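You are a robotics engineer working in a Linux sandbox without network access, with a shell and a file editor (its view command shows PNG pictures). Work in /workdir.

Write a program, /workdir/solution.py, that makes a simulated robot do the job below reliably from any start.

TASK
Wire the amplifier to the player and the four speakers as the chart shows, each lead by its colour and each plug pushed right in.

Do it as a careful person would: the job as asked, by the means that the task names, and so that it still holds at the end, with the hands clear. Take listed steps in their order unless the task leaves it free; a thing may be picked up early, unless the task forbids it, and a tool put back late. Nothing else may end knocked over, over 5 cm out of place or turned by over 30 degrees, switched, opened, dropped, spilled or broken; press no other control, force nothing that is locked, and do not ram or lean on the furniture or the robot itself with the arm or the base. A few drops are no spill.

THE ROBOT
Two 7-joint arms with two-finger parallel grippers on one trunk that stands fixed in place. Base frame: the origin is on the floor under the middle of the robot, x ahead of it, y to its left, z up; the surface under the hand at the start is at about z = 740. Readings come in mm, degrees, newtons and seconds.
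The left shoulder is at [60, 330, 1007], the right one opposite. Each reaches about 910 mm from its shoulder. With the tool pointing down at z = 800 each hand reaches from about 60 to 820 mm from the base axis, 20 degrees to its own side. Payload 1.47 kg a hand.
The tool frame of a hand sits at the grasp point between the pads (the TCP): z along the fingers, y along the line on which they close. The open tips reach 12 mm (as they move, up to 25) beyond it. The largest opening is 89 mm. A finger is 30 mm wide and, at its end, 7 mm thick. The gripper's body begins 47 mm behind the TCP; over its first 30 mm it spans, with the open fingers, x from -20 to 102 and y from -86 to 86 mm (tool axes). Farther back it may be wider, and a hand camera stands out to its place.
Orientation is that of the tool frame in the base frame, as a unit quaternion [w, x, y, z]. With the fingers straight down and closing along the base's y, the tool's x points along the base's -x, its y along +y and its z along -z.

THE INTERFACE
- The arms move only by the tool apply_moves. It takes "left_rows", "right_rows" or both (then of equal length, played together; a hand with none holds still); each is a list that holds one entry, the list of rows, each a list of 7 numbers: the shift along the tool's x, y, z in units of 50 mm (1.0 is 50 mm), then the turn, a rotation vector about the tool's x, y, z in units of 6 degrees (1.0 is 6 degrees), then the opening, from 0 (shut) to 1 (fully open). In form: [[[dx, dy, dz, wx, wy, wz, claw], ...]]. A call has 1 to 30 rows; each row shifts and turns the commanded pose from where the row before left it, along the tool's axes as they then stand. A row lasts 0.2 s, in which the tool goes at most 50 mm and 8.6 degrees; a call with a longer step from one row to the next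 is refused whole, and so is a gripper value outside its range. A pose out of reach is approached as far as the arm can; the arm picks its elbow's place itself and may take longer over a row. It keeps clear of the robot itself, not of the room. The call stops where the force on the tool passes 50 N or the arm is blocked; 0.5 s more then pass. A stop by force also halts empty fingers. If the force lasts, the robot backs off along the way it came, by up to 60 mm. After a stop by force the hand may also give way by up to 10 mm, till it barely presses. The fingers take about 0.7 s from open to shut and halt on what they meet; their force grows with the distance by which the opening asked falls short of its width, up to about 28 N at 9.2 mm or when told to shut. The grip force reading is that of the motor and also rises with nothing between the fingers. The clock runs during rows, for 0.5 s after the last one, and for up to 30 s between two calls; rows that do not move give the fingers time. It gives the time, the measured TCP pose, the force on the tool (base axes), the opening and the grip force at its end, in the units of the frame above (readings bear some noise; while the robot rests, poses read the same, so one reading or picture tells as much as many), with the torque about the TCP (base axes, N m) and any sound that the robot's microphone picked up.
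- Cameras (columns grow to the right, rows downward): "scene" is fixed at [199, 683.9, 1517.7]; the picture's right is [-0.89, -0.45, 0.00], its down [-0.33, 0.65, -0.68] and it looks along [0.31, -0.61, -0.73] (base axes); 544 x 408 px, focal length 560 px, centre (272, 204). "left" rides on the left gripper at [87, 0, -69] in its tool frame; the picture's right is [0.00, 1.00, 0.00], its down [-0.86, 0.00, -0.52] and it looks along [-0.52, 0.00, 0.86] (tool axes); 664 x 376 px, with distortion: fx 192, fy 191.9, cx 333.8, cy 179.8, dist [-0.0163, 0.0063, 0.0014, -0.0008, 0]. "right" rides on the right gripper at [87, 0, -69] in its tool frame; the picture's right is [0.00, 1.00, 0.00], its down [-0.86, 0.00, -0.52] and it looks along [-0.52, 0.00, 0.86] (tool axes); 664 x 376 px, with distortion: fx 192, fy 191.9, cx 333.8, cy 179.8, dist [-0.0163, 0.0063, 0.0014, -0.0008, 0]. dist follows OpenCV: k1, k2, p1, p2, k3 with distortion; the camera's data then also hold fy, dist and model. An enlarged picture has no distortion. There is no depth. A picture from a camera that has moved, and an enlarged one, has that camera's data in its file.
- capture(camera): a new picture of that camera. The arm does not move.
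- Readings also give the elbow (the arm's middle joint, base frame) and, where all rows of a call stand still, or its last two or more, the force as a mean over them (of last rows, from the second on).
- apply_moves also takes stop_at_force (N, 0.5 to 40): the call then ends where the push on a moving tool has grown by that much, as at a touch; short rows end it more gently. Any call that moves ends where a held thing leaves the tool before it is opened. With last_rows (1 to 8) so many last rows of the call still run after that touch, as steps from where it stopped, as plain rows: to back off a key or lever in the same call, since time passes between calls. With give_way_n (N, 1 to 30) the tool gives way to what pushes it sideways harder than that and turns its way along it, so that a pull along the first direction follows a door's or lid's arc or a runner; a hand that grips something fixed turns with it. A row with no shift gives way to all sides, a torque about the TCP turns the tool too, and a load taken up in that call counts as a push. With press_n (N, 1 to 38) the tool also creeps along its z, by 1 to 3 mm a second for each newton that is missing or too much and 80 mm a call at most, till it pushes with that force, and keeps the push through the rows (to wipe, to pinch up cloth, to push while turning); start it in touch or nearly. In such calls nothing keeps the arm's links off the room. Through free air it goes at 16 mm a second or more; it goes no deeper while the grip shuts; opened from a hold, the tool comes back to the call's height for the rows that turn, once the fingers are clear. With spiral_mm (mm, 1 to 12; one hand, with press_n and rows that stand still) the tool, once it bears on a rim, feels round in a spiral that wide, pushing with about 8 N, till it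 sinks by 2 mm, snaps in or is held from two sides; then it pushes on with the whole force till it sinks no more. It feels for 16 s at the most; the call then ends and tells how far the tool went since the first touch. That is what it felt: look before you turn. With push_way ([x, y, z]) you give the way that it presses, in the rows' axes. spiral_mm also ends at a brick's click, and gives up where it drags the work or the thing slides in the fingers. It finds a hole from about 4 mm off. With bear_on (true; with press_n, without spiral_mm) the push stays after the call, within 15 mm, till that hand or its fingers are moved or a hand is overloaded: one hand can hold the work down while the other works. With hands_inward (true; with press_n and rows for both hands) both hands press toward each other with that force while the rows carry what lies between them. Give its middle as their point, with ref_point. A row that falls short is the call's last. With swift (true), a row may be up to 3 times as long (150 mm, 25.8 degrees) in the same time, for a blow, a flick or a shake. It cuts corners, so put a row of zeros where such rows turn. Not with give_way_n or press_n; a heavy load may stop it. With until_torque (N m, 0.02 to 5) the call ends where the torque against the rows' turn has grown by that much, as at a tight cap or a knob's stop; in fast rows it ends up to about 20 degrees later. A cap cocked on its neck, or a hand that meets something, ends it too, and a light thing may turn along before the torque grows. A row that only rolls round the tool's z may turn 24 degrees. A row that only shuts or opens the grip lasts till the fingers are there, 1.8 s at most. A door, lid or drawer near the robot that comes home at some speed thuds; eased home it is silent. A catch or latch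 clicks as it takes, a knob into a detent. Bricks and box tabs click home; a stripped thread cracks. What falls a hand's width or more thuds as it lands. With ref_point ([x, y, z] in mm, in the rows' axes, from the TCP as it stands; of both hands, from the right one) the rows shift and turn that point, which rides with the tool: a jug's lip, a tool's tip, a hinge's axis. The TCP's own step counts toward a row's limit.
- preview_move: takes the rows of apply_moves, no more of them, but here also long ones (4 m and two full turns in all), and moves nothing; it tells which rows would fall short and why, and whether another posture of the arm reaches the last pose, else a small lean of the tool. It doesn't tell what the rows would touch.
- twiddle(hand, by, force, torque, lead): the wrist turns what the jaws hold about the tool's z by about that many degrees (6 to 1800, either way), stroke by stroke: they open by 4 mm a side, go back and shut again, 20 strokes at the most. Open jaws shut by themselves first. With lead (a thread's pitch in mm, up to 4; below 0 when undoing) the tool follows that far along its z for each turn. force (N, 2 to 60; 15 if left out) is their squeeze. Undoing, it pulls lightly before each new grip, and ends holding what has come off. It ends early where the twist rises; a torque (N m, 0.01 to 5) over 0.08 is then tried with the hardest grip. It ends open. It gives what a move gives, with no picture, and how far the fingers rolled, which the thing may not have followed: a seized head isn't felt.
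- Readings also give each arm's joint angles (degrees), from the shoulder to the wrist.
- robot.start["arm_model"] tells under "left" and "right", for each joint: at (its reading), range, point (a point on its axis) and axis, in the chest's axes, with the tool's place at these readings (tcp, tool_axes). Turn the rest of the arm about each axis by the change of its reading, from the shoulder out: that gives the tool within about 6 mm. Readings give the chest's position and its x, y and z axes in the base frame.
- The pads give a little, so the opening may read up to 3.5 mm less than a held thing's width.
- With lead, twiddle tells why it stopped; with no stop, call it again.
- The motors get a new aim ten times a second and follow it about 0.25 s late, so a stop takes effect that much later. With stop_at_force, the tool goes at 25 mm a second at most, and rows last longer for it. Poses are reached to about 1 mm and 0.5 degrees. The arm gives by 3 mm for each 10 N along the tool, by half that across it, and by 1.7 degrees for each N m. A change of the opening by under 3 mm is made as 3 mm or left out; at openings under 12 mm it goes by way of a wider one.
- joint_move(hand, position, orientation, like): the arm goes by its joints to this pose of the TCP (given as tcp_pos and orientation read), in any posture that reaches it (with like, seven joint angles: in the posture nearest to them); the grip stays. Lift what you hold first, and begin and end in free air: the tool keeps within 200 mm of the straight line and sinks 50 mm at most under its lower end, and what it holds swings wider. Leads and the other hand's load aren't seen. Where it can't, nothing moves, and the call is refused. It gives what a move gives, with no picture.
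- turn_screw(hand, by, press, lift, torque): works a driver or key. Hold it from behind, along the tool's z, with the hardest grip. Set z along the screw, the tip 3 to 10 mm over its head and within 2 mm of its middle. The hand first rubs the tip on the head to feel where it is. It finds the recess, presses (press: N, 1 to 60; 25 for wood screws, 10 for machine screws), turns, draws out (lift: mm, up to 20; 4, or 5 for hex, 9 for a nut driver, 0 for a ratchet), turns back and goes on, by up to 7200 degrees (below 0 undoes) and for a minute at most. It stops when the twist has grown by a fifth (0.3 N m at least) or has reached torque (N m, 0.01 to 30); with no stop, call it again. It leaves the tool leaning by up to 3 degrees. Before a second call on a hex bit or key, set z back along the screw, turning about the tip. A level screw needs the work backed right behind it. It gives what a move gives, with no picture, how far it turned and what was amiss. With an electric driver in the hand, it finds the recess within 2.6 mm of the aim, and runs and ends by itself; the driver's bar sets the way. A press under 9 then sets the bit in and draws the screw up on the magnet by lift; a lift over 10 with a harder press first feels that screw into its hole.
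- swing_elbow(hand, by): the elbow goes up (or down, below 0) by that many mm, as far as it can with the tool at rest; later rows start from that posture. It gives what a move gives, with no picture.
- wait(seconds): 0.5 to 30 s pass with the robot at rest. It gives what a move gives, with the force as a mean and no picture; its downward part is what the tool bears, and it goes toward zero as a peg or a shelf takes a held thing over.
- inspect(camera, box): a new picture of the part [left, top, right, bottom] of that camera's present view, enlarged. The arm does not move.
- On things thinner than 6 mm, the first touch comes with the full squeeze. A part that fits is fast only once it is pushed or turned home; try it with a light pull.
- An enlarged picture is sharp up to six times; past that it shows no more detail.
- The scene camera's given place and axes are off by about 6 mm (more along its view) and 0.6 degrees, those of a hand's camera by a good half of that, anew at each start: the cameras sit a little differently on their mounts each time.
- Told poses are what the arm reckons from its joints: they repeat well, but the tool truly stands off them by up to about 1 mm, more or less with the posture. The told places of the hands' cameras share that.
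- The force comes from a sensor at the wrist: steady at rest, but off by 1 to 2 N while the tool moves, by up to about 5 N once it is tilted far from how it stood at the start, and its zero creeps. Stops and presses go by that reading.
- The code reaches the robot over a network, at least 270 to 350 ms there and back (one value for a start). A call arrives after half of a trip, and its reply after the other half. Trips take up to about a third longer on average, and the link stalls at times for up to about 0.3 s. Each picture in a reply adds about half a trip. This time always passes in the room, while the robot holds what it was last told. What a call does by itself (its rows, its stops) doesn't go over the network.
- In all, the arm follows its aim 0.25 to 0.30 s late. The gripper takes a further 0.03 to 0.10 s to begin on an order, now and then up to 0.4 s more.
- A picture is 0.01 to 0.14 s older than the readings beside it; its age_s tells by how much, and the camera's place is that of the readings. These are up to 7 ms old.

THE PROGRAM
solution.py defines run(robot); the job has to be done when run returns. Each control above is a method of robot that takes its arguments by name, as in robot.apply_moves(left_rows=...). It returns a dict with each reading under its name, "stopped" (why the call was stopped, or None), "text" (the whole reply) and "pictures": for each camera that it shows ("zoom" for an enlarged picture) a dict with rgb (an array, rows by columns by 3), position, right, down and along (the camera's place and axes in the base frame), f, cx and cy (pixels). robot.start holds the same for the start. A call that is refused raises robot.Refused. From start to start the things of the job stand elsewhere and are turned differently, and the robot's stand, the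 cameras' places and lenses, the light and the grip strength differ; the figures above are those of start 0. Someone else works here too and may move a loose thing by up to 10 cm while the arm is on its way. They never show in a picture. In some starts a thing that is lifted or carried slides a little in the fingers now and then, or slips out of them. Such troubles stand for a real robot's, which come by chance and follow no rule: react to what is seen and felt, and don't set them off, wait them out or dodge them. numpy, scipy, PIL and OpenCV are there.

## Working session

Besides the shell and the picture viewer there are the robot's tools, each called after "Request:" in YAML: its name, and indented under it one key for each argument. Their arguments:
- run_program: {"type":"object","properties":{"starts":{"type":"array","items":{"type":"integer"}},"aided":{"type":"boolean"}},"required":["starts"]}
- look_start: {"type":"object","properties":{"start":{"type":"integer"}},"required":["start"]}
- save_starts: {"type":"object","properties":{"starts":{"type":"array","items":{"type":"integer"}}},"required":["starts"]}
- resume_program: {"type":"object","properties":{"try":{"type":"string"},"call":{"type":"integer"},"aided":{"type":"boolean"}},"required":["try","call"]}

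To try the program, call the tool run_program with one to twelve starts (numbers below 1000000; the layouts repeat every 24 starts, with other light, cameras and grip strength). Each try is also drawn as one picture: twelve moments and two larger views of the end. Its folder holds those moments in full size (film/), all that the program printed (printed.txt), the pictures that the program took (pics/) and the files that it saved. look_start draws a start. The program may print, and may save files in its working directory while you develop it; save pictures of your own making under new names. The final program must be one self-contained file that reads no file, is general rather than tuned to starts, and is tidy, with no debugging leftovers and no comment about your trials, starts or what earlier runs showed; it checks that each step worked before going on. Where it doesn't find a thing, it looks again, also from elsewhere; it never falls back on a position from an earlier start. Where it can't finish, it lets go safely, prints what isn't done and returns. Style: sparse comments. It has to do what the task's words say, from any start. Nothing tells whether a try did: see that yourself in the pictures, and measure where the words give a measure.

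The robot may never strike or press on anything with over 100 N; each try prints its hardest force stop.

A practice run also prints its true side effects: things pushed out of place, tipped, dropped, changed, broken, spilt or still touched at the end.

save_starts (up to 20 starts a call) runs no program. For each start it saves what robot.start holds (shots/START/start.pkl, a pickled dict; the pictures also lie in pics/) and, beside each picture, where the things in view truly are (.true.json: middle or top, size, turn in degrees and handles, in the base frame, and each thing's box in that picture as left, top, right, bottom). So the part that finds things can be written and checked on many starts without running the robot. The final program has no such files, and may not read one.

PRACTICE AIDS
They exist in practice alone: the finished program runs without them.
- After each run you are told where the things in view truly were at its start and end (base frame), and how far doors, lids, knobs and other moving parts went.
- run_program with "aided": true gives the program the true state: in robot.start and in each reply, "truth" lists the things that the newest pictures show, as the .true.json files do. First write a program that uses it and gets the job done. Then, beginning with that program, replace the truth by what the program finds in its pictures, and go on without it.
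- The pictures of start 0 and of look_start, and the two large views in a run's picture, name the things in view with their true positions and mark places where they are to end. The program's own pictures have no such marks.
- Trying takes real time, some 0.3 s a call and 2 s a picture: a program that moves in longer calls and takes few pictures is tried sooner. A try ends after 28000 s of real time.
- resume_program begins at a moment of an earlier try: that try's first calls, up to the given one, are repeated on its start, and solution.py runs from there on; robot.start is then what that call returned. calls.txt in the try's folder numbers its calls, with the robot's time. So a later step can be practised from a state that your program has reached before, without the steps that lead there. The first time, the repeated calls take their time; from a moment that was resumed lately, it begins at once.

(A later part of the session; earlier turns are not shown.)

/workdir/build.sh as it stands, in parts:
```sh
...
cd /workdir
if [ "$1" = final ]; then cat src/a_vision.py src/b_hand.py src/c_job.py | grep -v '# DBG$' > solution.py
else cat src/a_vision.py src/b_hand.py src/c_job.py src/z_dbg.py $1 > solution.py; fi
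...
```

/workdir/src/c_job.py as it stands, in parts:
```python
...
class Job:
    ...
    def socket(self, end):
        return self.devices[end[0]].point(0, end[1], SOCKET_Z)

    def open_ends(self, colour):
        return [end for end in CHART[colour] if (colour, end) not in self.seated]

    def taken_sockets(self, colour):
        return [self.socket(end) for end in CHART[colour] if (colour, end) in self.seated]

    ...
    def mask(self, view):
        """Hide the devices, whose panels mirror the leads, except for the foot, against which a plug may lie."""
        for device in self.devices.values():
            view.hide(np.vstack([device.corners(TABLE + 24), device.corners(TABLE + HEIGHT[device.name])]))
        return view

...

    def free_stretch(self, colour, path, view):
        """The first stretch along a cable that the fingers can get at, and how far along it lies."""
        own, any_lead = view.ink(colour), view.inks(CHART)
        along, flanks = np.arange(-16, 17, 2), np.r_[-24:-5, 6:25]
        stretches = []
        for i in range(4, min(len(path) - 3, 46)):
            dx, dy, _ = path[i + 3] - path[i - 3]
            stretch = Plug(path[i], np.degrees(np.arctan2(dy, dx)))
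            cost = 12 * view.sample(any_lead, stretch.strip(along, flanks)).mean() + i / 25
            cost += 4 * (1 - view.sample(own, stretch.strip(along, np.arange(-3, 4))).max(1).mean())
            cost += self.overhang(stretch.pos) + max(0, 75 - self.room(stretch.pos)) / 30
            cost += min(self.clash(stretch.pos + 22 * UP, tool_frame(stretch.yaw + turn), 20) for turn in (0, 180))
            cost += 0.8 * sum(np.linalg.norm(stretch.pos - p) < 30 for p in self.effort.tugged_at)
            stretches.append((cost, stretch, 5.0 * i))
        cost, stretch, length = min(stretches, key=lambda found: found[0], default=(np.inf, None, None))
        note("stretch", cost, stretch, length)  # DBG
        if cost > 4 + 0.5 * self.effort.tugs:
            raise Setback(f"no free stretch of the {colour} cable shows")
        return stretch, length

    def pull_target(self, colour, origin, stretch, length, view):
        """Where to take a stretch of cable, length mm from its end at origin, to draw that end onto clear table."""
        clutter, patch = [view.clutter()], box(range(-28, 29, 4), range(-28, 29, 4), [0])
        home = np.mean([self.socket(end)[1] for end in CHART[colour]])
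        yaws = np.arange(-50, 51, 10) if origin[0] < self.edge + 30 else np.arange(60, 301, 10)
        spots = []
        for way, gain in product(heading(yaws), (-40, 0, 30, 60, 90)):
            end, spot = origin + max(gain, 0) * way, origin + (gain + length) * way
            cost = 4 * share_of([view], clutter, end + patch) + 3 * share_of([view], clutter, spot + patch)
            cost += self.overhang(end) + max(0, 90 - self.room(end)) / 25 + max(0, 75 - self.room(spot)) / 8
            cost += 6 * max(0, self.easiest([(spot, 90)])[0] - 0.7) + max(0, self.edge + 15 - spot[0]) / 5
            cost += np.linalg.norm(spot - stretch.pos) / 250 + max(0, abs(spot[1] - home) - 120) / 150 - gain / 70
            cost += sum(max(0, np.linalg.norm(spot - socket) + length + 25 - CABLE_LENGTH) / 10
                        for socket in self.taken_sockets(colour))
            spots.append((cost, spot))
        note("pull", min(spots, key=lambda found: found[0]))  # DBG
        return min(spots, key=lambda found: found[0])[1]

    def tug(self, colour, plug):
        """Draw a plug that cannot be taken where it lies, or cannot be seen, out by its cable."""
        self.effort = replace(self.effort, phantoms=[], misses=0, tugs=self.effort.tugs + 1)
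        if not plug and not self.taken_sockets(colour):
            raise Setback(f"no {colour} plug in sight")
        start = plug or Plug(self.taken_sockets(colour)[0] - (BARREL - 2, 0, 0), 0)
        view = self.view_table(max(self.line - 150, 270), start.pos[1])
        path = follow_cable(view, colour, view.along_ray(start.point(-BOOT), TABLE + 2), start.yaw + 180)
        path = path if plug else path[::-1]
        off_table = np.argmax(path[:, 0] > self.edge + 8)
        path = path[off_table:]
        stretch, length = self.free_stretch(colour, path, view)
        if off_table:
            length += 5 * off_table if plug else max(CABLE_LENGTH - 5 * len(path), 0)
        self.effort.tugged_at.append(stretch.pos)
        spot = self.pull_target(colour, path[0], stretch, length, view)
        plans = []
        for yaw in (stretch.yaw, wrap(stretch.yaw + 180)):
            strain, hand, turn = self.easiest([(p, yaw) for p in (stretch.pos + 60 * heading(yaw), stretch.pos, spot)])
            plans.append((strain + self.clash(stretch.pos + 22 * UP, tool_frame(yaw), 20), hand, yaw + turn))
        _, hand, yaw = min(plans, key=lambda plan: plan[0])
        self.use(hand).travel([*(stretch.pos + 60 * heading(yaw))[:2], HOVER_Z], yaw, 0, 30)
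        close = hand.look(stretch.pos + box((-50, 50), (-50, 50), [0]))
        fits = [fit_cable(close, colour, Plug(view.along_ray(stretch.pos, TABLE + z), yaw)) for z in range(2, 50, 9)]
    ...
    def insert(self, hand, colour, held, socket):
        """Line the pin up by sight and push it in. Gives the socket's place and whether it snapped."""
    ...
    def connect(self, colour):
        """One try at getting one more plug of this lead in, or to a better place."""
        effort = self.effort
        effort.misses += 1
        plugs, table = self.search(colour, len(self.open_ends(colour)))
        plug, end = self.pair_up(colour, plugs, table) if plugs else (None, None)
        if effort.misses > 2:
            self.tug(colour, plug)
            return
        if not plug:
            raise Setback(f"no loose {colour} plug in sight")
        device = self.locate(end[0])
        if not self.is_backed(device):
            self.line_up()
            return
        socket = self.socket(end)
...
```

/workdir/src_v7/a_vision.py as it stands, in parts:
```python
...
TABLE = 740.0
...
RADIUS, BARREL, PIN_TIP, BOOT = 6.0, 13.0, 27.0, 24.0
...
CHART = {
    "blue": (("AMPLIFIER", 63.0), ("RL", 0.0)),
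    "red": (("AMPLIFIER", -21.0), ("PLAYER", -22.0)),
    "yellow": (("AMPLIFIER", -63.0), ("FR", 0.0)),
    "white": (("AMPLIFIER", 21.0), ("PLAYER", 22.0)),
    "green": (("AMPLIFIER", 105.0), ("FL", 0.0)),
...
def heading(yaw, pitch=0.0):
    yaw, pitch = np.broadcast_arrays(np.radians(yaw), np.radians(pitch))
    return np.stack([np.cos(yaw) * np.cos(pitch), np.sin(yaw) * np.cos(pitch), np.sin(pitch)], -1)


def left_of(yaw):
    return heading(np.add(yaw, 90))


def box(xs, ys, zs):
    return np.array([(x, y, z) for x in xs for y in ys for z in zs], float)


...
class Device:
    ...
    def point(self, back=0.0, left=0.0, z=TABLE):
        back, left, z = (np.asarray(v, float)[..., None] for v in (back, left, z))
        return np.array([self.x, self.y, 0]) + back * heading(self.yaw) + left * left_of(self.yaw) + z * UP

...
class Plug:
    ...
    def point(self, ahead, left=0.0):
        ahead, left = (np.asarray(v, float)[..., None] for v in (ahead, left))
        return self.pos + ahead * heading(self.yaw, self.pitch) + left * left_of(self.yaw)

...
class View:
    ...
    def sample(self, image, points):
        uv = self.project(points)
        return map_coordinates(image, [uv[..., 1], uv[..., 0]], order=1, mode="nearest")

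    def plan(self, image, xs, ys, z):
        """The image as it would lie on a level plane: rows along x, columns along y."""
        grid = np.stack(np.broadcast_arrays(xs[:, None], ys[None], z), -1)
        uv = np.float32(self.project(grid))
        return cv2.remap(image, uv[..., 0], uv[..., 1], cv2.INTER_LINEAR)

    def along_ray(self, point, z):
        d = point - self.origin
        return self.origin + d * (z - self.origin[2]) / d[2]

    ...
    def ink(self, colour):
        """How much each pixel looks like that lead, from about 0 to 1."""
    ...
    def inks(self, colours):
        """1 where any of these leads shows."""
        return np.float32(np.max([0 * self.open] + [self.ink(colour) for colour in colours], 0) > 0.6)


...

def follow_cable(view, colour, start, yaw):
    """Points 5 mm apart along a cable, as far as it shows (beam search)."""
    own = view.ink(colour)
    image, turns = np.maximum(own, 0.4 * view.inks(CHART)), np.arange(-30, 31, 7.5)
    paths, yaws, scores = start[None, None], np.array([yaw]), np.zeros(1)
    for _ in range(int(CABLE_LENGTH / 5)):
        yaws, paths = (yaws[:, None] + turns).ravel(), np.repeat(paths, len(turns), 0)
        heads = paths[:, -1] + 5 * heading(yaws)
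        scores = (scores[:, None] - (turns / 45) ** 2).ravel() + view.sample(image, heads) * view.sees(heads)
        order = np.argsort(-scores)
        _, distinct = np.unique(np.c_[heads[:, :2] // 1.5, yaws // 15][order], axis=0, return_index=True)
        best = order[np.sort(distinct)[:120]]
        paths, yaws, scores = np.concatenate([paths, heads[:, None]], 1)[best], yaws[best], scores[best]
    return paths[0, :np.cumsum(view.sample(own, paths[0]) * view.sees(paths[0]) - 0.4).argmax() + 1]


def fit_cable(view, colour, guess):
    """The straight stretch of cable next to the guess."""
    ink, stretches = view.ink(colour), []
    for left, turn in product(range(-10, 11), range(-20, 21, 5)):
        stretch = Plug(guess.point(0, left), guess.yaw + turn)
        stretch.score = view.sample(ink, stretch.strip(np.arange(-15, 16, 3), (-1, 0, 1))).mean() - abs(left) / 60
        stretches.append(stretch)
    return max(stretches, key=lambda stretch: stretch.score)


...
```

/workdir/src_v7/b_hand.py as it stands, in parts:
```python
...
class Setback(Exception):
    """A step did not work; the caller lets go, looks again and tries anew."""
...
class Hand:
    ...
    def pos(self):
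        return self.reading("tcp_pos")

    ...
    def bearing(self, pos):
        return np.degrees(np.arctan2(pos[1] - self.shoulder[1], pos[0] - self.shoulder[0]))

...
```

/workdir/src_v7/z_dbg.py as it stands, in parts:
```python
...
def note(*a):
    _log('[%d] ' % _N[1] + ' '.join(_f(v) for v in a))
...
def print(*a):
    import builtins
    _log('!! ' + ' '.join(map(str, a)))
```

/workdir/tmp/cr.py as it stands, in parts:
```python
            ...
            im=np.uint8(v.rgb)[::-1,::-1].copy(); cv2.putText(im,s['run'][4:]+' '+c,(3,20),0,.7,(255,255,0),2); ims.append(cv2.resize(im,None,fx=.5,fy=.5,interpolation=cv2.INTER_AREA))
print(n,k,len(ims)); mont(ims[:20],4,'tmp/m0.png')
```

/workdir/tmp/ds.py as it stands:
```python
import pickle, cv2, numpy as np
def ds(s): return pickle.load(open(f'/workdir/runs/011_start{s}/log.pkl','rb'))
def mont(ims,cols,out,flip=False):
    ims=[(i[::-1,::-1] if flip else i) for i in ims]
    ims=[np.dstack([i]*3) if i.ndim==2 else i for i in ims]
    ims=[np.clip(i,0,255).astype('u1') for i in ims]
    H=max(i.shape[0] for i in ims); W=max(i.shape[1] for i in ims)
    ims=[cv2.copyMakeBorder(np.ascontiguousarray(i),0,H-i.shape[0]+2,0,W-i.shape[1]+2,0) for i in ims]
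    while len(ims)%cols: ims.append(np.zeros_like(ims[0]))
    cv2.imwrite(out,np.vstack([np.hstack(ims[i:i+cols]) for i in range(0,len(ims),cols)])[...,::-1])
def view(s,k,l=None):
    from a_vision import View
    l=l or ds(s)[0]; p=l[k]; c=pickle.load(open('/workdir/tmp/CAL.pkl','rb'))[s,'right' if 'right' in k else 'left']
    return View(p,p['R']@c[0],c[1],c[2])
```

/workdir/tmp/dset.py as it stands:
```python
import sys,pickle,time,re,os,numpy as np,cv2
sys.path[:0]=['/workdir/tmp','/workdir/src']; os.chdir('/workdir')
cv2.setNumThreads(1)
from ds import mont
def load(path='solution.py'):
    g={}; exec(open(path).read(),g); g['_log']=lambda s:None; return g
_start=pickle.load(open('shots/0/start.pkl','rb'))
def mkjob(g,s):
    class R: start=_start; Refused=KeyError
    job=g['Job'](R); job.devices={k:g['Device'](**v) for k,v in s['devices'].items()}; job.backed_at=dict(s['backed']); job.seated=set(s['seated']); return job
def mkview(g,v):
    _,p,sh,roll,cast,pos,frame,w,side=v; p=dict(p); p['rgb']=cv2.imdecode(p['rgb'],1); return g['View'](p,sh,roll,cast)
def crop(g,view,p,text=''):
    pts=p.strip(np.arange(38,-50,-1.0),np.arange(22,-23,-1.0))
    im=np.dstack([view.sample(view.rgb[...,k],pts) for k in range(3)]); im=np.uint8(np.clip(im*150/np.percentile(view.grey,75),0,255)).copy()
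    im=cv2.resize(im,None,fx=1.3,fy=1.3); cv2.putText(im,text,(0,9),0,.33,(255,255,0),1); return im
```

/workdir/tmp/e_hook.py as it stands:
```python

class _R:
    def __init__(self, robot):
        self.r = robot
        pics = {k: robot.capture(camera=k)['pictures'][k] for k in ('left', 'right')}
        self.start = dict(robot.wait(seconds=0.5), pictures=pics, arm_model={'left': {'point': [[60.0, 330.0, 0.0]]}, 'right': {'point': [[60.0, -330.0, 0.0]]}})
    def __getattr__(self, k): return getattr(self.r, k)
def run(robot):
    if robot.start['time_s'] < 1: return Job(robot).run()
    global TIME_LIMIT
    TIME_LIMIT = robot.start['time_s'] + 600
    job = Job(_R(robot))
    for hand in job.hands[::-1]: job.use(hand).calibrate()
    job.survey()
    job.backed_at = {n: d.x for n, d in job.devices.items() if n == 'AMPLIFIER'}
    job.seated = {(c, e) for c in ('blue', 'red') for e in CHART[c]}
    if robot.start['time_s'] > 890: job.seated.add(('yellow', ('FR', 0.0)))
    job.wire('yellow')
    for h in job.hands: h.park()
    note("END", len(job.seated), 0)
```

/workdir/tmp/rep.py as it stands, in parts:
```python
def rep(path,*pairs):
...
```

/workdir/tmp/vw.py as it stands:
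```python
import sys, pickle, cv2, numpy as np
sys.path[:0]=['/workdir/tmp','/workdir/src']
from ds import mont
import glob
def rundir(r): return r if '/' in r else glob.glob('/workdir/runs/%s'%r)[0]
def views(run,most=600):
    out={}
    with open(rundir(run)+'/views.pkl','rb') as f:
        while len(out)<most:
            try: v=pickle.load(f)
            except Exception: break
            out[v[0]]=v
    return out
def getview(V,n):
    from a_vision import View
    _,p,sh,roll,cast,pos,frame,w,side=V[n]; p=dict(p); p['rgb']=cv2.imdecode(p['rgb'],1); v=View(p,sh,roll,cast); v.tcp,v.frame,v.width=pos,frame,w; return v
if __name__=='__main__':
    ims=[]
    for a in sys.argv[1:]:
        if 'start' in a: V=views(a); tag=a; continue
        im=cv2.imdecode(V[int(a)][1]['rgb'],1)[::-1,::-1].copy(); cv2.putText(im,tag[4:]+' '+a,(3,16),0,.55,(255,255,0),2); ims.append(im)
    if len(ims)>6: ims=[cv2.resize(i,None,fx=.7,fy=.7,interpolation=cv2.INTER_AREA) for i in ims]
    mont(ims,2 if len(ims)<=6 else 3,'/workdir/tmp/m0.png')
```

```bash
cd /workdir && cat > tmp/th.py <<'E'
import sys; sys.path[:0]=['tmp','src']
from dset import *
g=load(); Plug=g['Plug']; box=g['box']; TABLE=740.
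M=pickle.load(open('tmp/M2.pkl','rb')); R=[]
for k,s in enumerate(M):
    wired=[c for c in g['CHART'] if c!=s['colour'] and sum(x==c for x,_ in s['seated'])==2]
    if not wired: continue
    job=mkjob(g,s); view=job.mask(mkview(g,s['table']))
    plug=Plug(np.array(s['rough']),s['fit'][1])
    front=plug.pos+box(np.arange(-190,-10),[0],[0])
    inside=[c for c in wired if (view.sample(view.inks([c]),front)>0.5).sum()>=2 and min(job.socket(e)[1] for e in g['CHART'][c])-40<plug.pos[1]<max(job.socket(e)[1] for e in g['CHART'][c])+40]
    if not inside: continue
    path=g['follow_cable'](view,s['colour'],view.along_ray(plug.point(-24),742.),plug.yaw+180)
    fine=np.linspace(path[:-1],path[1:],5,endpoint=False,axis=1).reshape(-1,3) if len(path)>1 else path
    near=fine[:,None]+box((-1.2,0,1.2),(-1.2,0,1.2),[0])
    own=view.sample(view.ink(s['colour']),near).max(1); oth=view.sample(np.max([view.ink(c) for c in inside],0),near).max(1)
    under=np.where((oth>0.6)&(own<0.45))[0]
    R.append((k,inside,under[:1],len(path)))
    print(k,s['run'],s['t'],s['colour'],inside,'under',under[:3],'len',5*len(path),'|',' ; '.join(s['out'])[:130],flush=True)
pickle.dump(R,open('tmp/R2.pkl','wb'))
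E
time python tmp/th.py > tmp/th.txt; wc -l tmp/th.txt; grep -v "under \[\]" tmp/th.txt | cut -c1-220
```

```text
80 tmp/th.txt
57 020_start14 [562] yellow ['red', 'white'] under [51 52] len 400 | !! Setback: a finger landed on something ; RESULT yellow (FR,0.00) False None
58 020_start14 [601] yellow ['red', 'white'] under [55] len 400 | held (-12.2,0.00,22.2) 11.3 ; lay down 1.05 (367.8,-47.8,768.2) 0.00
75 020_start15 [740] white ['red'] under [41 42 43] len 295 | held (-12.2,0.00,23.5) 11.3 ; lay down 0.57 (381.0,140.9,769.5) 0.00
78 020_start15 [888] yellow ['red', 'white'] under [63 64] len 400 | held (-11.1,-0.00,21.0) 11.3 ; RESULT yellow (FR,0.00) True -0.60
124 020_start5 [778] yellow ['red', 'white'] under [45] len 390 | held (-12.4,0.00,20.8) 11.6 ; RESULT yellow (FR,0.00) True -0.20
137 020_start6 [568] white ['red'] under [5 6 7] len 330 | held (-12.1,-0.00,20.0) 11.2 ; RESULT white (PLAYER,22.0) True 0.20
158 020_start7 [911] yellow ['white'] under [248] len 405 | !! Setback: a finger landed on something ; RESULT yellow (FR,0.00) False None
159 020_start7 [963] yellow ['white'] under [248] len 405 | !! Setback: a finger landed on something ; RESULT yellow (FR,0.00) False None
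160 020_start7 [1026] yellow ['white'] under [249] len 405 | !! Setback: the fingers closed to 0.0 mm ; RESULT yellow (FR,0.00) False None
162 020_start7 [1154] yellow ['white'] under [249] len 400 | !! Setback: a finger landed on something ; RESULT yellow (FR,0.00) False None
163 020_start7 [1220] yellow ['white'] under [253] len 405 | !! Setback: a finger landed on something ; RESULT yellow (FR,0.00) False None
171 020_start7 [1847] yellow ['white'] under [248] len 405 | !! Setback: the fingers closed to 0.0 mm ; RESULT yellow (FR,0.00) False None
175 020_start7 [2557] yellow ['white'] under [246] len 405 | !! Setback: a finger landed on something ; RESULT yellow (FR,0.00) False None
176 020_start7 [2603] yellow ['white'] under [134] len 405 | !! Setback: the left hand was held up ; RESULT yellow (FR,0.00) False None
177 020_start7 [2649] yellow ['white'] under [250] len 405 | !! Setback: the left hand was held up ; RESULT yellow (FR,0.00) False None
180 020_start7 [2787] yellow ['white'] under [252] len 405 | !! Setback: the yellow plug does not show as ; RESULT yellow (FR,0.00) False None
181 020_start7 [2822] yellow ['white'] under [82] len 380 | !! Setback: a finger landed on something ; RESULT yellow (FR,0.00) False None
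182 020_start7 [2876] yellow ['white'] under [208] len 380 | !! Setback: a finger landed on something ; RESULT yellow (FR,0.00) False None
183 020_start7 [2925] yellow ['white'] under [ 79 206] len 380 | !! Setback: the yellow plug does not show as ; RESULT yellow (FR,0.00) False None
369 024_start25 [630] yellow ['red'] under [34] len 405 | held (-11.9,0.00,21.2) 12.0 ; lay down 0.53 (384.7,-148.1,767.2) 0.00 ; !! Setback: the right hand was held up ; RESULT yellow (AM
370 024_start25 [711] yellow ['red'] under [22 23] len 405 | held (-15.4,-0.00,23.0) 11.2 ; lay down 0.65 (366.6,-155.7,769.0) 0.00 ; !! Setback: the right hand was held up ; RESULT yellow (A
372 024_start25 [824] yellow ['red'] under [3 4 5] len 405 | !! Setback: the yellow plug does not show as ; RESULT yellow (FR,0.00) False None
373 024_start25 [847] yellow ['red'] under [46 47] len 390 | stretch 1.47 ((370.6,-71.7,742.0),153.6,0.00
374 024_start25 [907] yellow ['red'] under [23 24 25] len 405 | !! Setback: the right hand was held up ; RESULT yellow (FR,0.00) False None
375 024_start25 [940] yellow ['red'] under [23 24 25] len 405 | held (-12.3,-0.00,22.1) 11.2 ; lay down 0.67 (398.5,-153.5,768.1) 0.00 ; !! Setback: the right hand was held up ; RESULT yellow (F
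376 024_start25 [983] yellow ['red'] under [20 21 22] len 405 | held (-12.3,-0.00,22.0) 11.2 ; lay down 0.67 (398.9,-153.5,768.0) 0.00 ; !! Setback: the right hand was held up ; RESULT yellow (F
377 024_start25 [1040] yellow ['red'] under [15 16 17] len 405 | held (-16.5,-0.00,20.5) 11.2 ; lay down 0.67 (395.6,-154.6,766.5) 0.00 ; !! Setback: the right hand was held up ; RESULT yellow (F
430 024_start31 [926] yellow ['red'] under [79] len 405 | held (-11.6,0.00,24.1) 11.1 ; lay down 2.13 (453.2,-30.6,770.1) -321.8
432 024_start31 [1048] yellow ['red'] under [25 26] len 395 | held (-11.8,0.00,20.2) 11.1 ;     r t1086 n5 aim(495.4,-180.4,804.5) yaw0/ ; RESULT yellow (FR,0.00) True -0.20
479 026_start100 [1888] purple ['green'] under [39 40 41] len 280 | held (-39.2,0.00,20.3) 2.80 ; lay down 4.5 (477.3,343.8,766.3) 34.9
480 026_start100 [1934] purple ['green'] under [59 60] len 405 | held (-12.1,0.00,20.0) 11.5 ; RESULT purple (AMPLIFIER,-105.0) True 0.20
555 026_start104 [565] white ['blue'] under [1 2] len 80 | held (-8.1,-0.00,22.5) 11.9 ; lay down 0.50 (426.4,190.5,768.5) 360.0
556 026_start104 [633] white ['blue'] under [14 15] len 355 | held (-8.2,-0.00,21.6) 11.6 ; lay down 0.53 (446.5,170.1,767.6) 360.0 ; !! Setback: the left hand was held up ; RESULT white (AMPL
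577 026_start105 [959] yellow ['red'] under [13] len 390 | held (-8.0,-0.00,23.0) 10.9 ; lay down 0.70 (393.2,0.66,769.0) 0.00 ; !! Setback: the right hand was held up ; RESULT yellow (FR,0
700 027_start100 [801] white ['blue'] under [33 34 35] len 350 | held (-12.5,0.00,21.4) 12.0 ; RESULT white (AMPLIFIER,21.0) True 0.00
754 027_start108 [2015] purple ['yellow'] under [244 245 246] len 405 | !! Setback: the left hand was held up ; RESULT purple (AMPLIFIER,-105.0) False None ; RESULT purple (RR,0.00) False None
755 027_start108 [2071] purple ['yellow'] under [249 250 251] len 405 | !! Setback: the left hand was held up ; RESULT purple (AMPLIFIER,-105.0) False None ; RESULT purple (RR,0.00) False None
756 027_start108 [2163] purple ['yellow'] under [245 246 247] len 405 | !! Setback: the left hand was held up ; RESULT purple (AMPLIFIER,-105.0) False None ; RESULT purple (RR,0.00) False None
758 027_start108 [2304] purple ['yellow'] under [19 20 21] len 405 | stretch inf None None ; !! Setback: no free stretch of the purple ca ; RESULT purple (RR,0.00) False None
759 027_start108 [2371] purple ['yellow'] under [19 20 21] len 405 | stretch inf None None ; !! Setback: no free stretch of the purple ca ; RESULT purple (RR,0.00) False None
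760 027_start108 [2443] purple ['yellow'] under [18 19 20] len 405 | !! Setback: the left hand was held up ; RESULT purple (RR,0.00) False None
779 027_start109 [982] white ['blue'] under [0 1 2] len 335 | held (-39.0,0.00,20.3) 5.3 ; lay down 1.49 (361.4,304.1,766.3) 273.6
795 027_start110 [690] yellow ['red'] under [18] len 400 | held (-12.1,-0.00,22.8) 11.1 ; lay down 1.18 (346.7,-60.9,768.8) 0.00
810 027_start111 [507] yellow ['red'] under [15 16 17] len 400 | held (-11.1,0.00,22.9) 11.3 ; lay down 1.16 (408.1,-6.0,768.9) -314.8
811 027_start111 [566] yellow ['red'] under [23 24] len 405 | held (-11.9,0.00,21.0) 12.1 ; RESULT yellow (FR,0.00) True 0.20
828 027_start112 [652] white ['blue'] under [0 1 3] len 110 | held (-12.2,0.00,23.0) 11.0 ; lay down 1.04 (349.0,215.3,769.0) 360.0
929 033_start108 [1210] purple ['yellow', 'white'] under [44 45 46] len 405 | held (-31.2,0.00,20.7) 6.5 ; lay down 3.3 (341.6,207.3,766.7) 0.00
938 033_start110 [444] yellow ['red'] under [18 19] len 400 | held (-12.1,0.00,21.7) 12.0 ; RESULT yellow (FR,0.00) True 0.00
997 033_start119 [662] yellow ['red'] under [47 48 49] len 405 | !! Setback: a finger landed on something ; RESULT yellow (FR,0.00) False None
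1128 035_start115 [964] yellow ['red'] under [21 22] len 405 | held (-10.8,0.00,23.0) 11.6 ; lay down 1.52 (450.6,-24.0,769.0) 0.00
1129 035_start115 [1024] yellow ['red'] under [ 7 59 60] len 405 | held (-7.2,0.00,20.2) 11.6 ; lay down 1.60 (443.5,-24.4,766.2) -0.00 ; !! Setback: the right hand was held up ; RESULT yellow (FR,
1130 035_start115 [1233] yellow ['red'] under [0 1 2] len 385 | held (7.5,0.00,20.7) 11.2 ; lay down 3.6 (532.2,-18.1,766.7) -7.9
1131 035_start115 [1282] yellow ['red'] under [3 4 5] len 400 | held (-7.2,-0.00,22.5) 11.2 ; lay down 1.29 (440.0,-9.5,768.5) 0.00 ; !! Setback: the right hand was held up ; RESULT yellow (FR,0
real	0m40.236s
user	0m38.637s
sys	0m0.681s
```

```bash
cd /workdir && cat > tmp/th2.py <<'E'
import sys; sys.path[:0]=['tmp','src']
from dset import *
g=load(); Plug=g['Plug']
M=pickle.load(open('tmp/M2.pkl','rb')); ims=[]
for k in map(int,sys.argv[1:]):
    s=M[k]; view=mkview(g,s['table']); line=max(s['backed'].values()); y=s['rough'][1]
    im=view.plan(view.rgb,np.arange(line+20,line-260,-1.0),np.arange(y+170,y-160,-1.0),742.)
    im=np.uint8(np.clip(im*150/np.percentile(view.grey,75),0,255)).copy()
    cv2.circle(im,(170,int(line+20-s['rough'][0])),22,(0,255,255),1)
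    cv2.putText(im,'%d %s %s'%(k,s['run'],s['t']),(0,272),0,.45,(255,255,0),1); ims.append(im)
mont(ims,4,'tmp/m0.png')
E
python tmp/th2.py 57 75 78 124 137 369 430 479 555 577 700 795 810 929 938 997
```

```text
(no output)
```

View /workdir/tmp/m0.png

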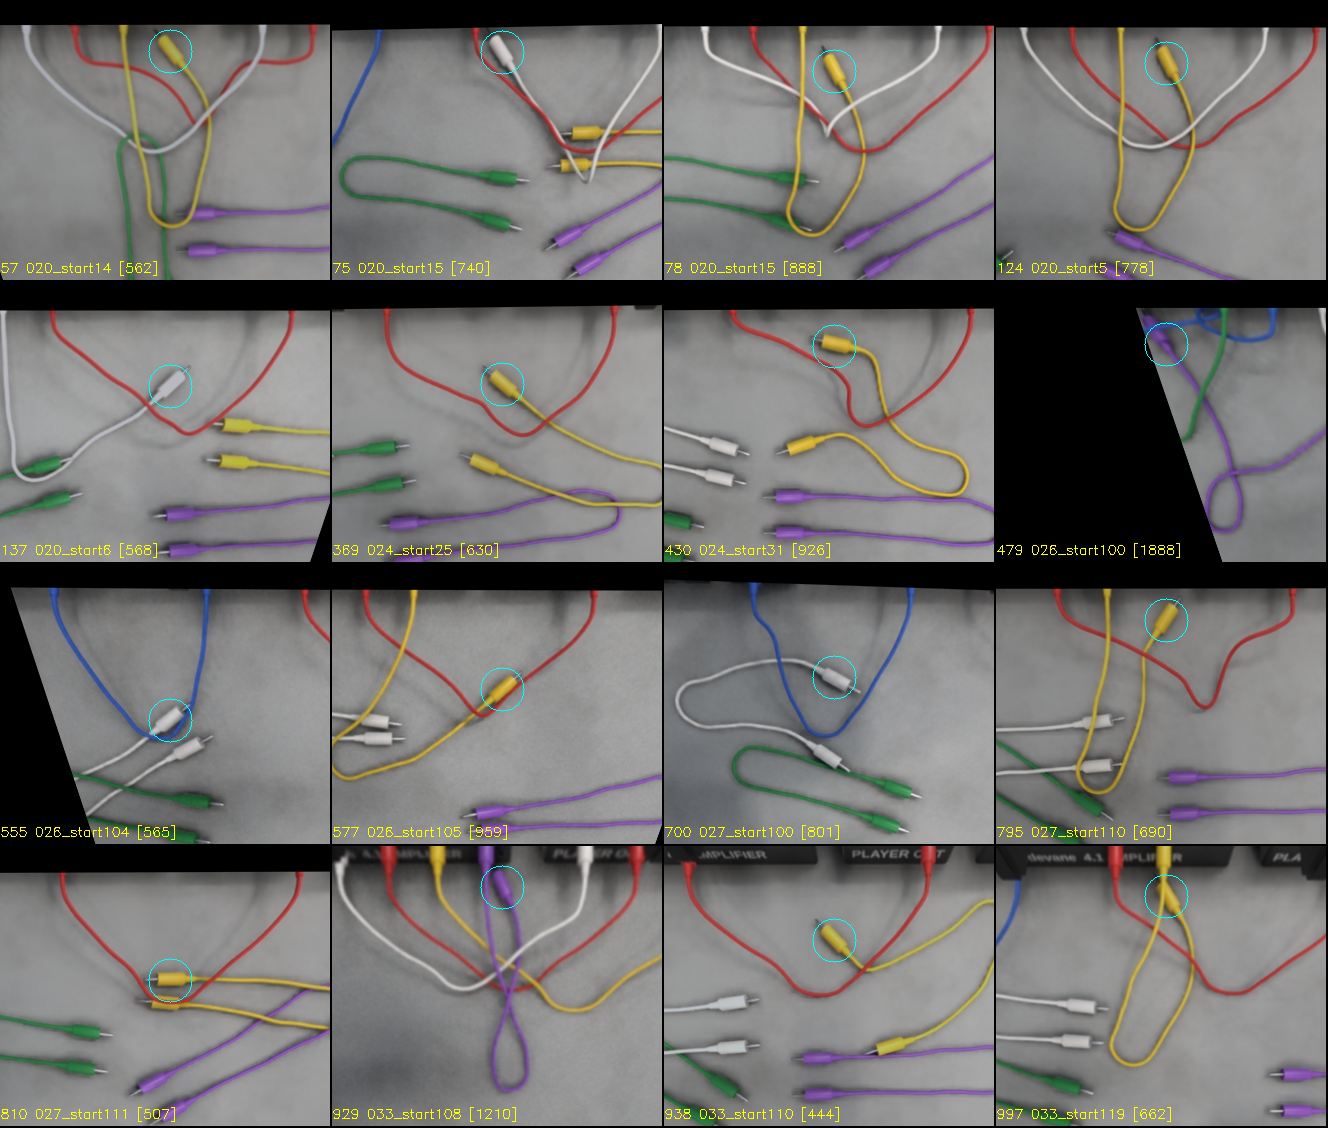

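```bash
cd /workdir && python - <<'E'
import sys; sys.path.insert(0,'tmp')
from rep import rep
rep('src/a_vision.py',
"""def left_of(yaw):""","""def yaw_of(v):
    return np.degrees(np.arctan2(v[1], v[0]))


def left_of(yaw):""",
'''def follow_cable(view, colour, start, yaw):
    """Points 5 mm apart along a cable, as far as it shows (beam search)."""
    own = view.ink(colour)
''','''def follow_cable(view, colour, plug):
    """Points 5 mm apart along a plug's cable, as far as it shows (beam search)."""
    own, start = view.ink(colour), view.along_ray(plug.point(-BOOT), TABLE + 2)
''',
"np.array([yaw]), np.zeros(1)","np.array([plug.yaw + 180]), np.zeros(1)",
"""def fit_cable(""",'''def snare_depth(view, colour, plug, wired):
    """For a plug within the loop of a wired lead: how far along its cable that lead lies over it. Else 0."""
    before = plug.pos + box(range(-190, -10), [0], [0])
    loops = [other for other in wired if view.sample(view.inks([other]), before).sum() > 1.5]
    if not loops:
        return 0
    path = follow_cable(view, colour, plug)[:22]
    near = np.linspace(path[:-1], path[1:], 5, False, axis=1).reshape(-1, 1, 3) + box((-1, 0, 1), (-1, 0, 1), [0])
    own, over = (view.sample(image, near).max(1) for image in (view.ink(colour), view.inks(loops)))
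    return max(np.flatnonzero((over > 0.6) & (own < 0.45)) + 1, default=0)


def fit_cable(''')
rep('src/b_hand.py',"np.degrees(np.arctan2(pos[1] - self.shoulder[1], pos[0] - self.shoulder[0]))","yaw_of(pos - self.shoulder)")
rep('src/c_job.py',
"""    def taken_sockets(self, colour):""","""    def wired(self):
        return [colour for colour in CHART if not self.open_ends(colour)]

    def taken_sockets(self, colour):""",
'''    def free_stretch(self, colour, path, view):
        """The first stretch along a cable that the fingers can get at, and how far along it lies."""''',
'''    def free_stretch(self, colour, path, snare, view):
        """The first stretch along a cable that the fingers can get at, and how far along it lies."""''',
"""        for i in range(4, min(len(path) - 3, 46)):
            dx, dy, _ = path[i + 3] - path[i - 3]
            stretch = Plug(path[i], np.degrees(np.arctan2(dy, dx)))
""","""        for i in range(4 + snare // 5, min(len(path) - 3, 46)):
            stretch = Plug(path[i], yaw_of(path[i + 3] - path[i - 3]))
""",
"def pull_target(self, colour, origin, stretch, length, view):","def pull_target(self, colour, origin, stretch, length, snare, view):",
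("        yaws = np.arange(-50, 51, 10) if origin","            end, spot = origin"),
"""        yaws, gains = np.arange(60, 301, 10), (-40, 0, 30, 60, 90)
        if snare:
            yaws, gains = yaw_of(stretch.pos - origin) + np.arange(-40, 41, 10), snare + np.array([35, 55, 75])
        elif origin[0] < self.edge + 30:
            yaws = np.arange(-50, 51, 10)
        spots = []
        for way, gain in product(heading(yaws), gains):
""",
"""        path = follow_cable(view, colour, view.along_ray(start.point(-BOOT), TABLE + 2), start.yaw + 180)
        path = path if plug else path[::-1]
""","""        path = follow_cable(view, colour, start)[::1 if plug else -1]
        snare = snare_depth(view, colour, plug, self.wired()) if plug else 0
""",
"self.free_stretch(colour, path, view)","self.free_stretch(colour, path, snare, view)",
"self.pull_target(colour, path[0], stretch, length, view)","self.pull_target(colour, path[0], stretch, length, snare, view)",
"""        if effort.misses > 2:
            self.tug""","""        # Lifted from within another lead's loop, a plug would wind its cable round that lead.
        snared = plug and effort.tugs < 2 and snare_depth(view=table, colour=colour, plug=plug, wired=self.wired())
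        note("snared", snared) if snared else None  # DBG
        if snared or effort.misses > 2:
            self.tug""")
rep('src/c_job.py',"snare_depth(view=table, colour=colour, plug=plug, wired=self.wired())","snare_depth(table, colour, plug, self.wired())")
E
./build.sh; cat > tmp/th3.py <<'E'
import sys; sys.path[:0]=['tmp','src']
from dset import *
g=load(); Plug=g['Plug']
M=pickle.load(open('tmp/M2.pkl','rb')); ims=[]; last=None
for k,s in enumerate(M):
    job=mkjob(g,s)
    if not job.wired(): continue
    view=job.mask(mkview(g,s['table'])); plug=Plug(np.array(s['rough']),s['fit'][1]); c=s['colour']
    sn=g['snare_depth'](view,c,plug,job.wired())
    if not sn: continue
    first=(s['run'],c)!=last; last=(s['run'],c)
    path=g['follow_cable'](view,c,plug)
    try: st,length=job.free_stretch(c,path,sn,view); spot=job.pull_target(c,path[0],st,length,sn,view)
    except g['Setback']: st=None
    print(k,s['run'],s['t'],c,sn,first,st and (length,spot.round()),flush=True)
    if not first: continue
    line=max(s['backed'].values()); y=s['rough'][1]
    im=view.plan(view.rgb,np.arange(line+0,line-300,-1.25),np.arange(y+200,y-200,-1.25),742.)
    im=np.uint8(np.clip(im*150/np.percentile(view.grey,75),0,255)).copy()
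    P=lambda p:(int((y+200-p[1])/1.25),int((line-p[0])/1.25))
    cv2.circle(im,P(plug.pos),16,(0,255,255),1)
    if st: cv2.arrowedLine(im,P(st.pos),P(spot),(0,0,0),1,tipLength=.1); cv2.circle(im,P(st.pos),4,(0,0,0),1)
    cv2.putText(im,'%d %s %s sn%d'%(k,s['run'],s['t'],sn),(0,235),0,.4,(255,255,0),1); ims.append(im)
mont(ims,4,'tmp/m0.png')
E
time python tmp/th3.py | grep True
```

```text
1653 solution.py
57 020_start14 [562] yellow 53 True (100.0, array([262., -80., 742.]))
75 020_start15 [740] white 96 True (225.0, array([ 388., -269.,  742.]))
78 020_start15 [888] yellow 65 True (90.0, array([ 279., -115.,  742.]))
124 020_start5 [778] yellow 46 True (90.0, array([319., -91., 742.]))
137 020_start6 [568] white 9 True (35.0, array([279.,  67., 742.]))
155 020_start7 [739] yellow 85 True (115.0, array([ 284., -104.,  742.]))
369 024_start25 [630] yellow 36 True (65.0, array([ 342., -177.,  742.]))
430 024_start31 [926] yellow 81 True (105.0, array([ 299., -151.,  742.]))
479 026_start100 [1888] purple 46 True (85.0, array([400., 160., 742.]))
555 026_start104 [565] white 3 True (30.0, array([349., 291., 742.]))
577 026_start105 [959] yellow 14 True (35.0, array([309., 123., 742.]))
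700 027_start100 [801] white 37 True (115.0, array([338., 434., 742.]))
758 027_start108 [2304] purple 89 True (180.0, array([250., -56., 742.]))
779 027_start109 [982] white 4 True (25.0, array([319., 304., 742.]))
795 027_start110 [690] yellow 20 True (80.0, array([259.,  69., 742.]))
810 027_start111 [507] yellow 19 True (65.0, array([ 269., -131.,  742.]))
828 027_start112 [652] white 10 True (75.0, array([279., 331., 742.]))
929 033_start108 [1210] purple 49 True (150.0, array([285., 278., 742.]))
938 033_start110 [444] yellow 20 True (220.0, array([ 227., -263.,  742.]))
997 033_start119 [662] yellow 51 True (90.0, array([328.,  16., 742.]))
1128 035_start115 [964] yellow 24 True (75.0, array([372., -23., 742.]))
real	0m52.779s
user	0m50.867s
sys	0m0.749s
```

View /workdir/tmp/m0.png

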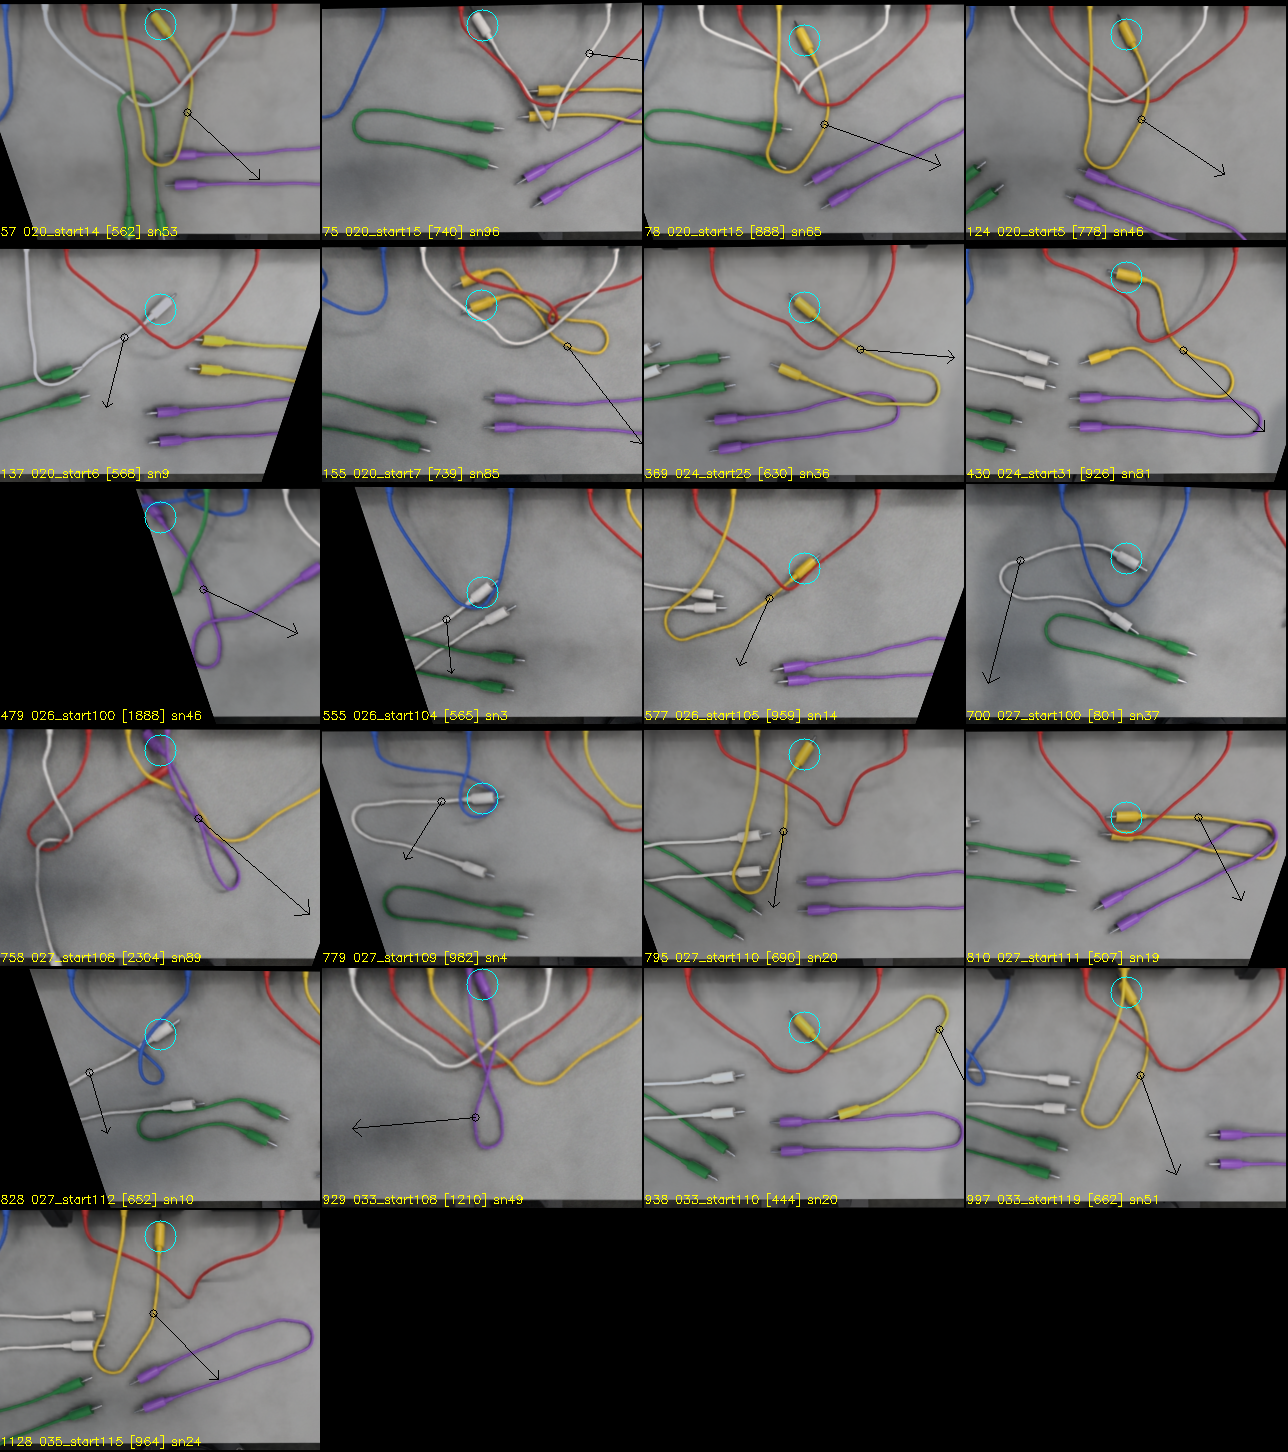

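```bash
cd /workdir && cat runs/0[23]*/log.txt | grep -o "pull ([-0-9.]*" | cut -c7- | sort -n | tail -12 | tr '\n' ' '; python - <<'E'
import sys; sys.path.insert(0,'tmp')
from rep import rep
rep('src/c_job.py',
"""        note("pull", min(spots, key=lambda found: found[0]))  # DBG
        return min(spots, key=lambda found: found[0])[1]
""","""        cost, spot = min(spots, key=lambda found: found[0])
        note("pull", (cost, spot))  # DBG
        if cost > 6 + self.effort.tugs:
            raise Setback(f"there is no room to draw the {colour} cable")
        return spot
""")
E
sed -i "s/    if robot.start\['time_s'\] > 890: .*/    job.seated.add(('yellow', ('AMPLIFIER', -63.0)))/" tmp/e_hook.py; ./build.sh tmp/e_hook.py; awk '$2>944 && $2<955' runs/035_start115/calls.txt
```

```text
-0.13 -0.12 -0.10 -0.10 -0.09 -0.03 0.12 0.27 0.31 0.55 0.70 1.36 1676 solution.py
425 944.5 s apply_moves
426 944.8 s inspect
427 946.4 s apply_moves
428 946.7 s inspect
429 947.4 s inspect
430 949.4 s apply_moves
431 949.8 s inspect
432 950.4 s inspect
433 952.6 s apply_moves
434 952.9 s inspect
```

Request:
resume_program:
  try: "035_start115"
  call: 430

```text
start 115: the program ran to its end; ended at 1391 s after 204 calls; force stops 0; side effects: none; picture: runs/036_start115/film.png
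truly, at the start (base frame, mm): white audio lead middle [433.0, 240.0, 743.0]; white jack plug middle [453.0, 142.0, 746.0], turned -179.0 degrees; white jack plug middle [417.0, 142.0, 746.0], turned -179.0 degrees; red audio lead middle [533.0, -60.0, 743.0]; red jack plug middle [529.0, 42.0, 746.0], turned 30.0 degrees; red jack plug middle [498.0, 24.0, 746.0], turned -150.0 degrees; green audio lead middle [320.0, 242.0, 743.0]; green jack plug middle [369.0, 156.0, 746.0], turned -161.0 degrees; green jack plug middle [335.0, 144.0, 746.0], turned -161.0 degrees; blue audio lead middle [536.0, 305.0, 743.0]; blue jack plug middle [540.0, 207.0, 746.0], turned 173.0 degrees; blue jack plug middle [504.0, 212.0, 746.0], turned 173.0 degrees; yellow audio lead middle [420.0, -150.0, 745.0]; yellow jack plug middle [441.0, -41.0, 746.0], turned -3.0 degrees; yellow jack plug middle [412.0, -37.0, 746.0], turned -6.0 degrees; purple audio lead middle [406.0, -54.0, 742.0]
truly, at the end (base frame, mm): white audio lead middle [433.0, 240.0, 743.0]; white jack plug middle [453.0, 142.0, 746.0], turned 2.0 degrees; white jack plug middle [418.0, 142.0, 746.0], turned 1.0 degrees; red audio lead middle [504.0, 16.0, 768.0]; red jack plug middle [574.0, 125.0, 785.0], turned -90.0 degrees; red jack plug middle [574.0, -87.0, 785.0], turned 88.0 degrees; green audio lead middle [318.0, 242.0, 743.0]; green jack plug middle [365.0, 156.0, 746.0], turned -162.0 degrees; green jack plug middle [335.0, 144.0, 746.0], turned -161.0 degrees; blue audio lead middle [493.0, 272.0, 769.0]; blue jack plug middle [574.0, 209.0, 785.0], turned -91.0 degrees; blue jack plug middle [574.0, 335.0, 785.0], turned -90.0 degrees; yellow audio lead middle [497.0, -56.0, 764.0]; yellow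 jack plug middle [574.0, 82.0, 785.0], turned 91.0 degrees; yellow jack plug middle [574.0, -185.0, 785.0], turned -89.0 degrees; purple audio lead middle [408.0, -50.0, 742.0]
```

```bash
cd /workdir; python tmp/sm.py '036_*' -f | cut -c1-260; grep -v "^    [lr] t\|^    view" runs/036_start115/log.txt | grep "snared\|stretch\|pull\|cable\|stirred\|search" | cut -c1-150; python tmp/vw.py 036_start115 $(grep -B1 "search" runs/036_start115/log.txt | grep view | awk '{print $2}' | head -6)
```

```text
== 036_start115
   cal0.53 cal0.61
  [997] yellow S TUG0.61/75.0 pull(-0.62,(372.2,-20.3,742.0))
  [1049] yellow S v16 ((464.3,4.0,745.9),28.6,-3.1,0.83) g1.20 r (29.1,0.00,0,12,0,23) (covered) z0.00 h20.6/11.2 LAY1.32
  [1102] yellow S v24 ((476.7,46.4,745.4),6.5,-2.31,0.81) g1.56 r (7.0,0.00,0,12,0,23) (covered) z0.06 h21.9/11.2 LAY1.20
  [1160] yellow S v32 ((472.5,51.2,745.9),-4.7,-4.1,0.80) g1.80 r (-5.9,0.00,0,12,0,23) (covered) z0.00 h20.2/11.2 LAY1.72
  [1212] yellow S v40 ((508.5,60.6,745.7),-0.60,-3.6,0.72) g2.63 l (-1.47,0.00,0,-16,0,23) (covered) z0.06 !!a finger landed on something(v40) R(F,None)
  [1273] yellow S v51 ((508.5,55.8,745.8),-0.50,-6.2,0.73) g2.76 r (-1.02,0.00,0,39,5.5,23) (covered) z0.04 h19.3/2.30 LAY1.19
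  [1332] yellow S v59 ((454.6,-28.8,746.7),-32.4,-4.5,0.83) g0.18 r (-33.3,0.00,0,8,0,23) (direct) z0.11 h20.7/11.6 s-0.40 d14.1 R(T,0.20) END [1390] 6
   attempts 7 lay 4
[997] search yellow (((550.9,51.0),0.00,1.00))
[997] snared 19
[1000] stretch 0.61 ((454.2,58.2,742.0),168.8,0.00,0.00) 75.0
[1000] pull (-0.62,(372.2,-20.3,742.0))
[1008] cable ((453.6,55.3,742.0),168.8,0.00,0.95)
[1038] stirred 0.00
[1049] search yellow (((466.9,6.0),26.0,1.01))
[1089] stirred 0.00
[1102] search yellow (((476.9,47.0),10.0,1.00))
[1148] stirred 0.00
[1160] search yellow (((469.9,51.0),-6.0,1.02))
[1199] stirred 0.00
[1212] search yellow (((506.9,61.0),0.00,0.81))
[1252] stirred 0.00
[1273] search yellow (((510.9,56.0),0.00,0.91))
[1321] stirred 0.00
[1332] search yellow (((453.9,-29.0),-34.0,1.02))
[1386] stirred 0.00
```

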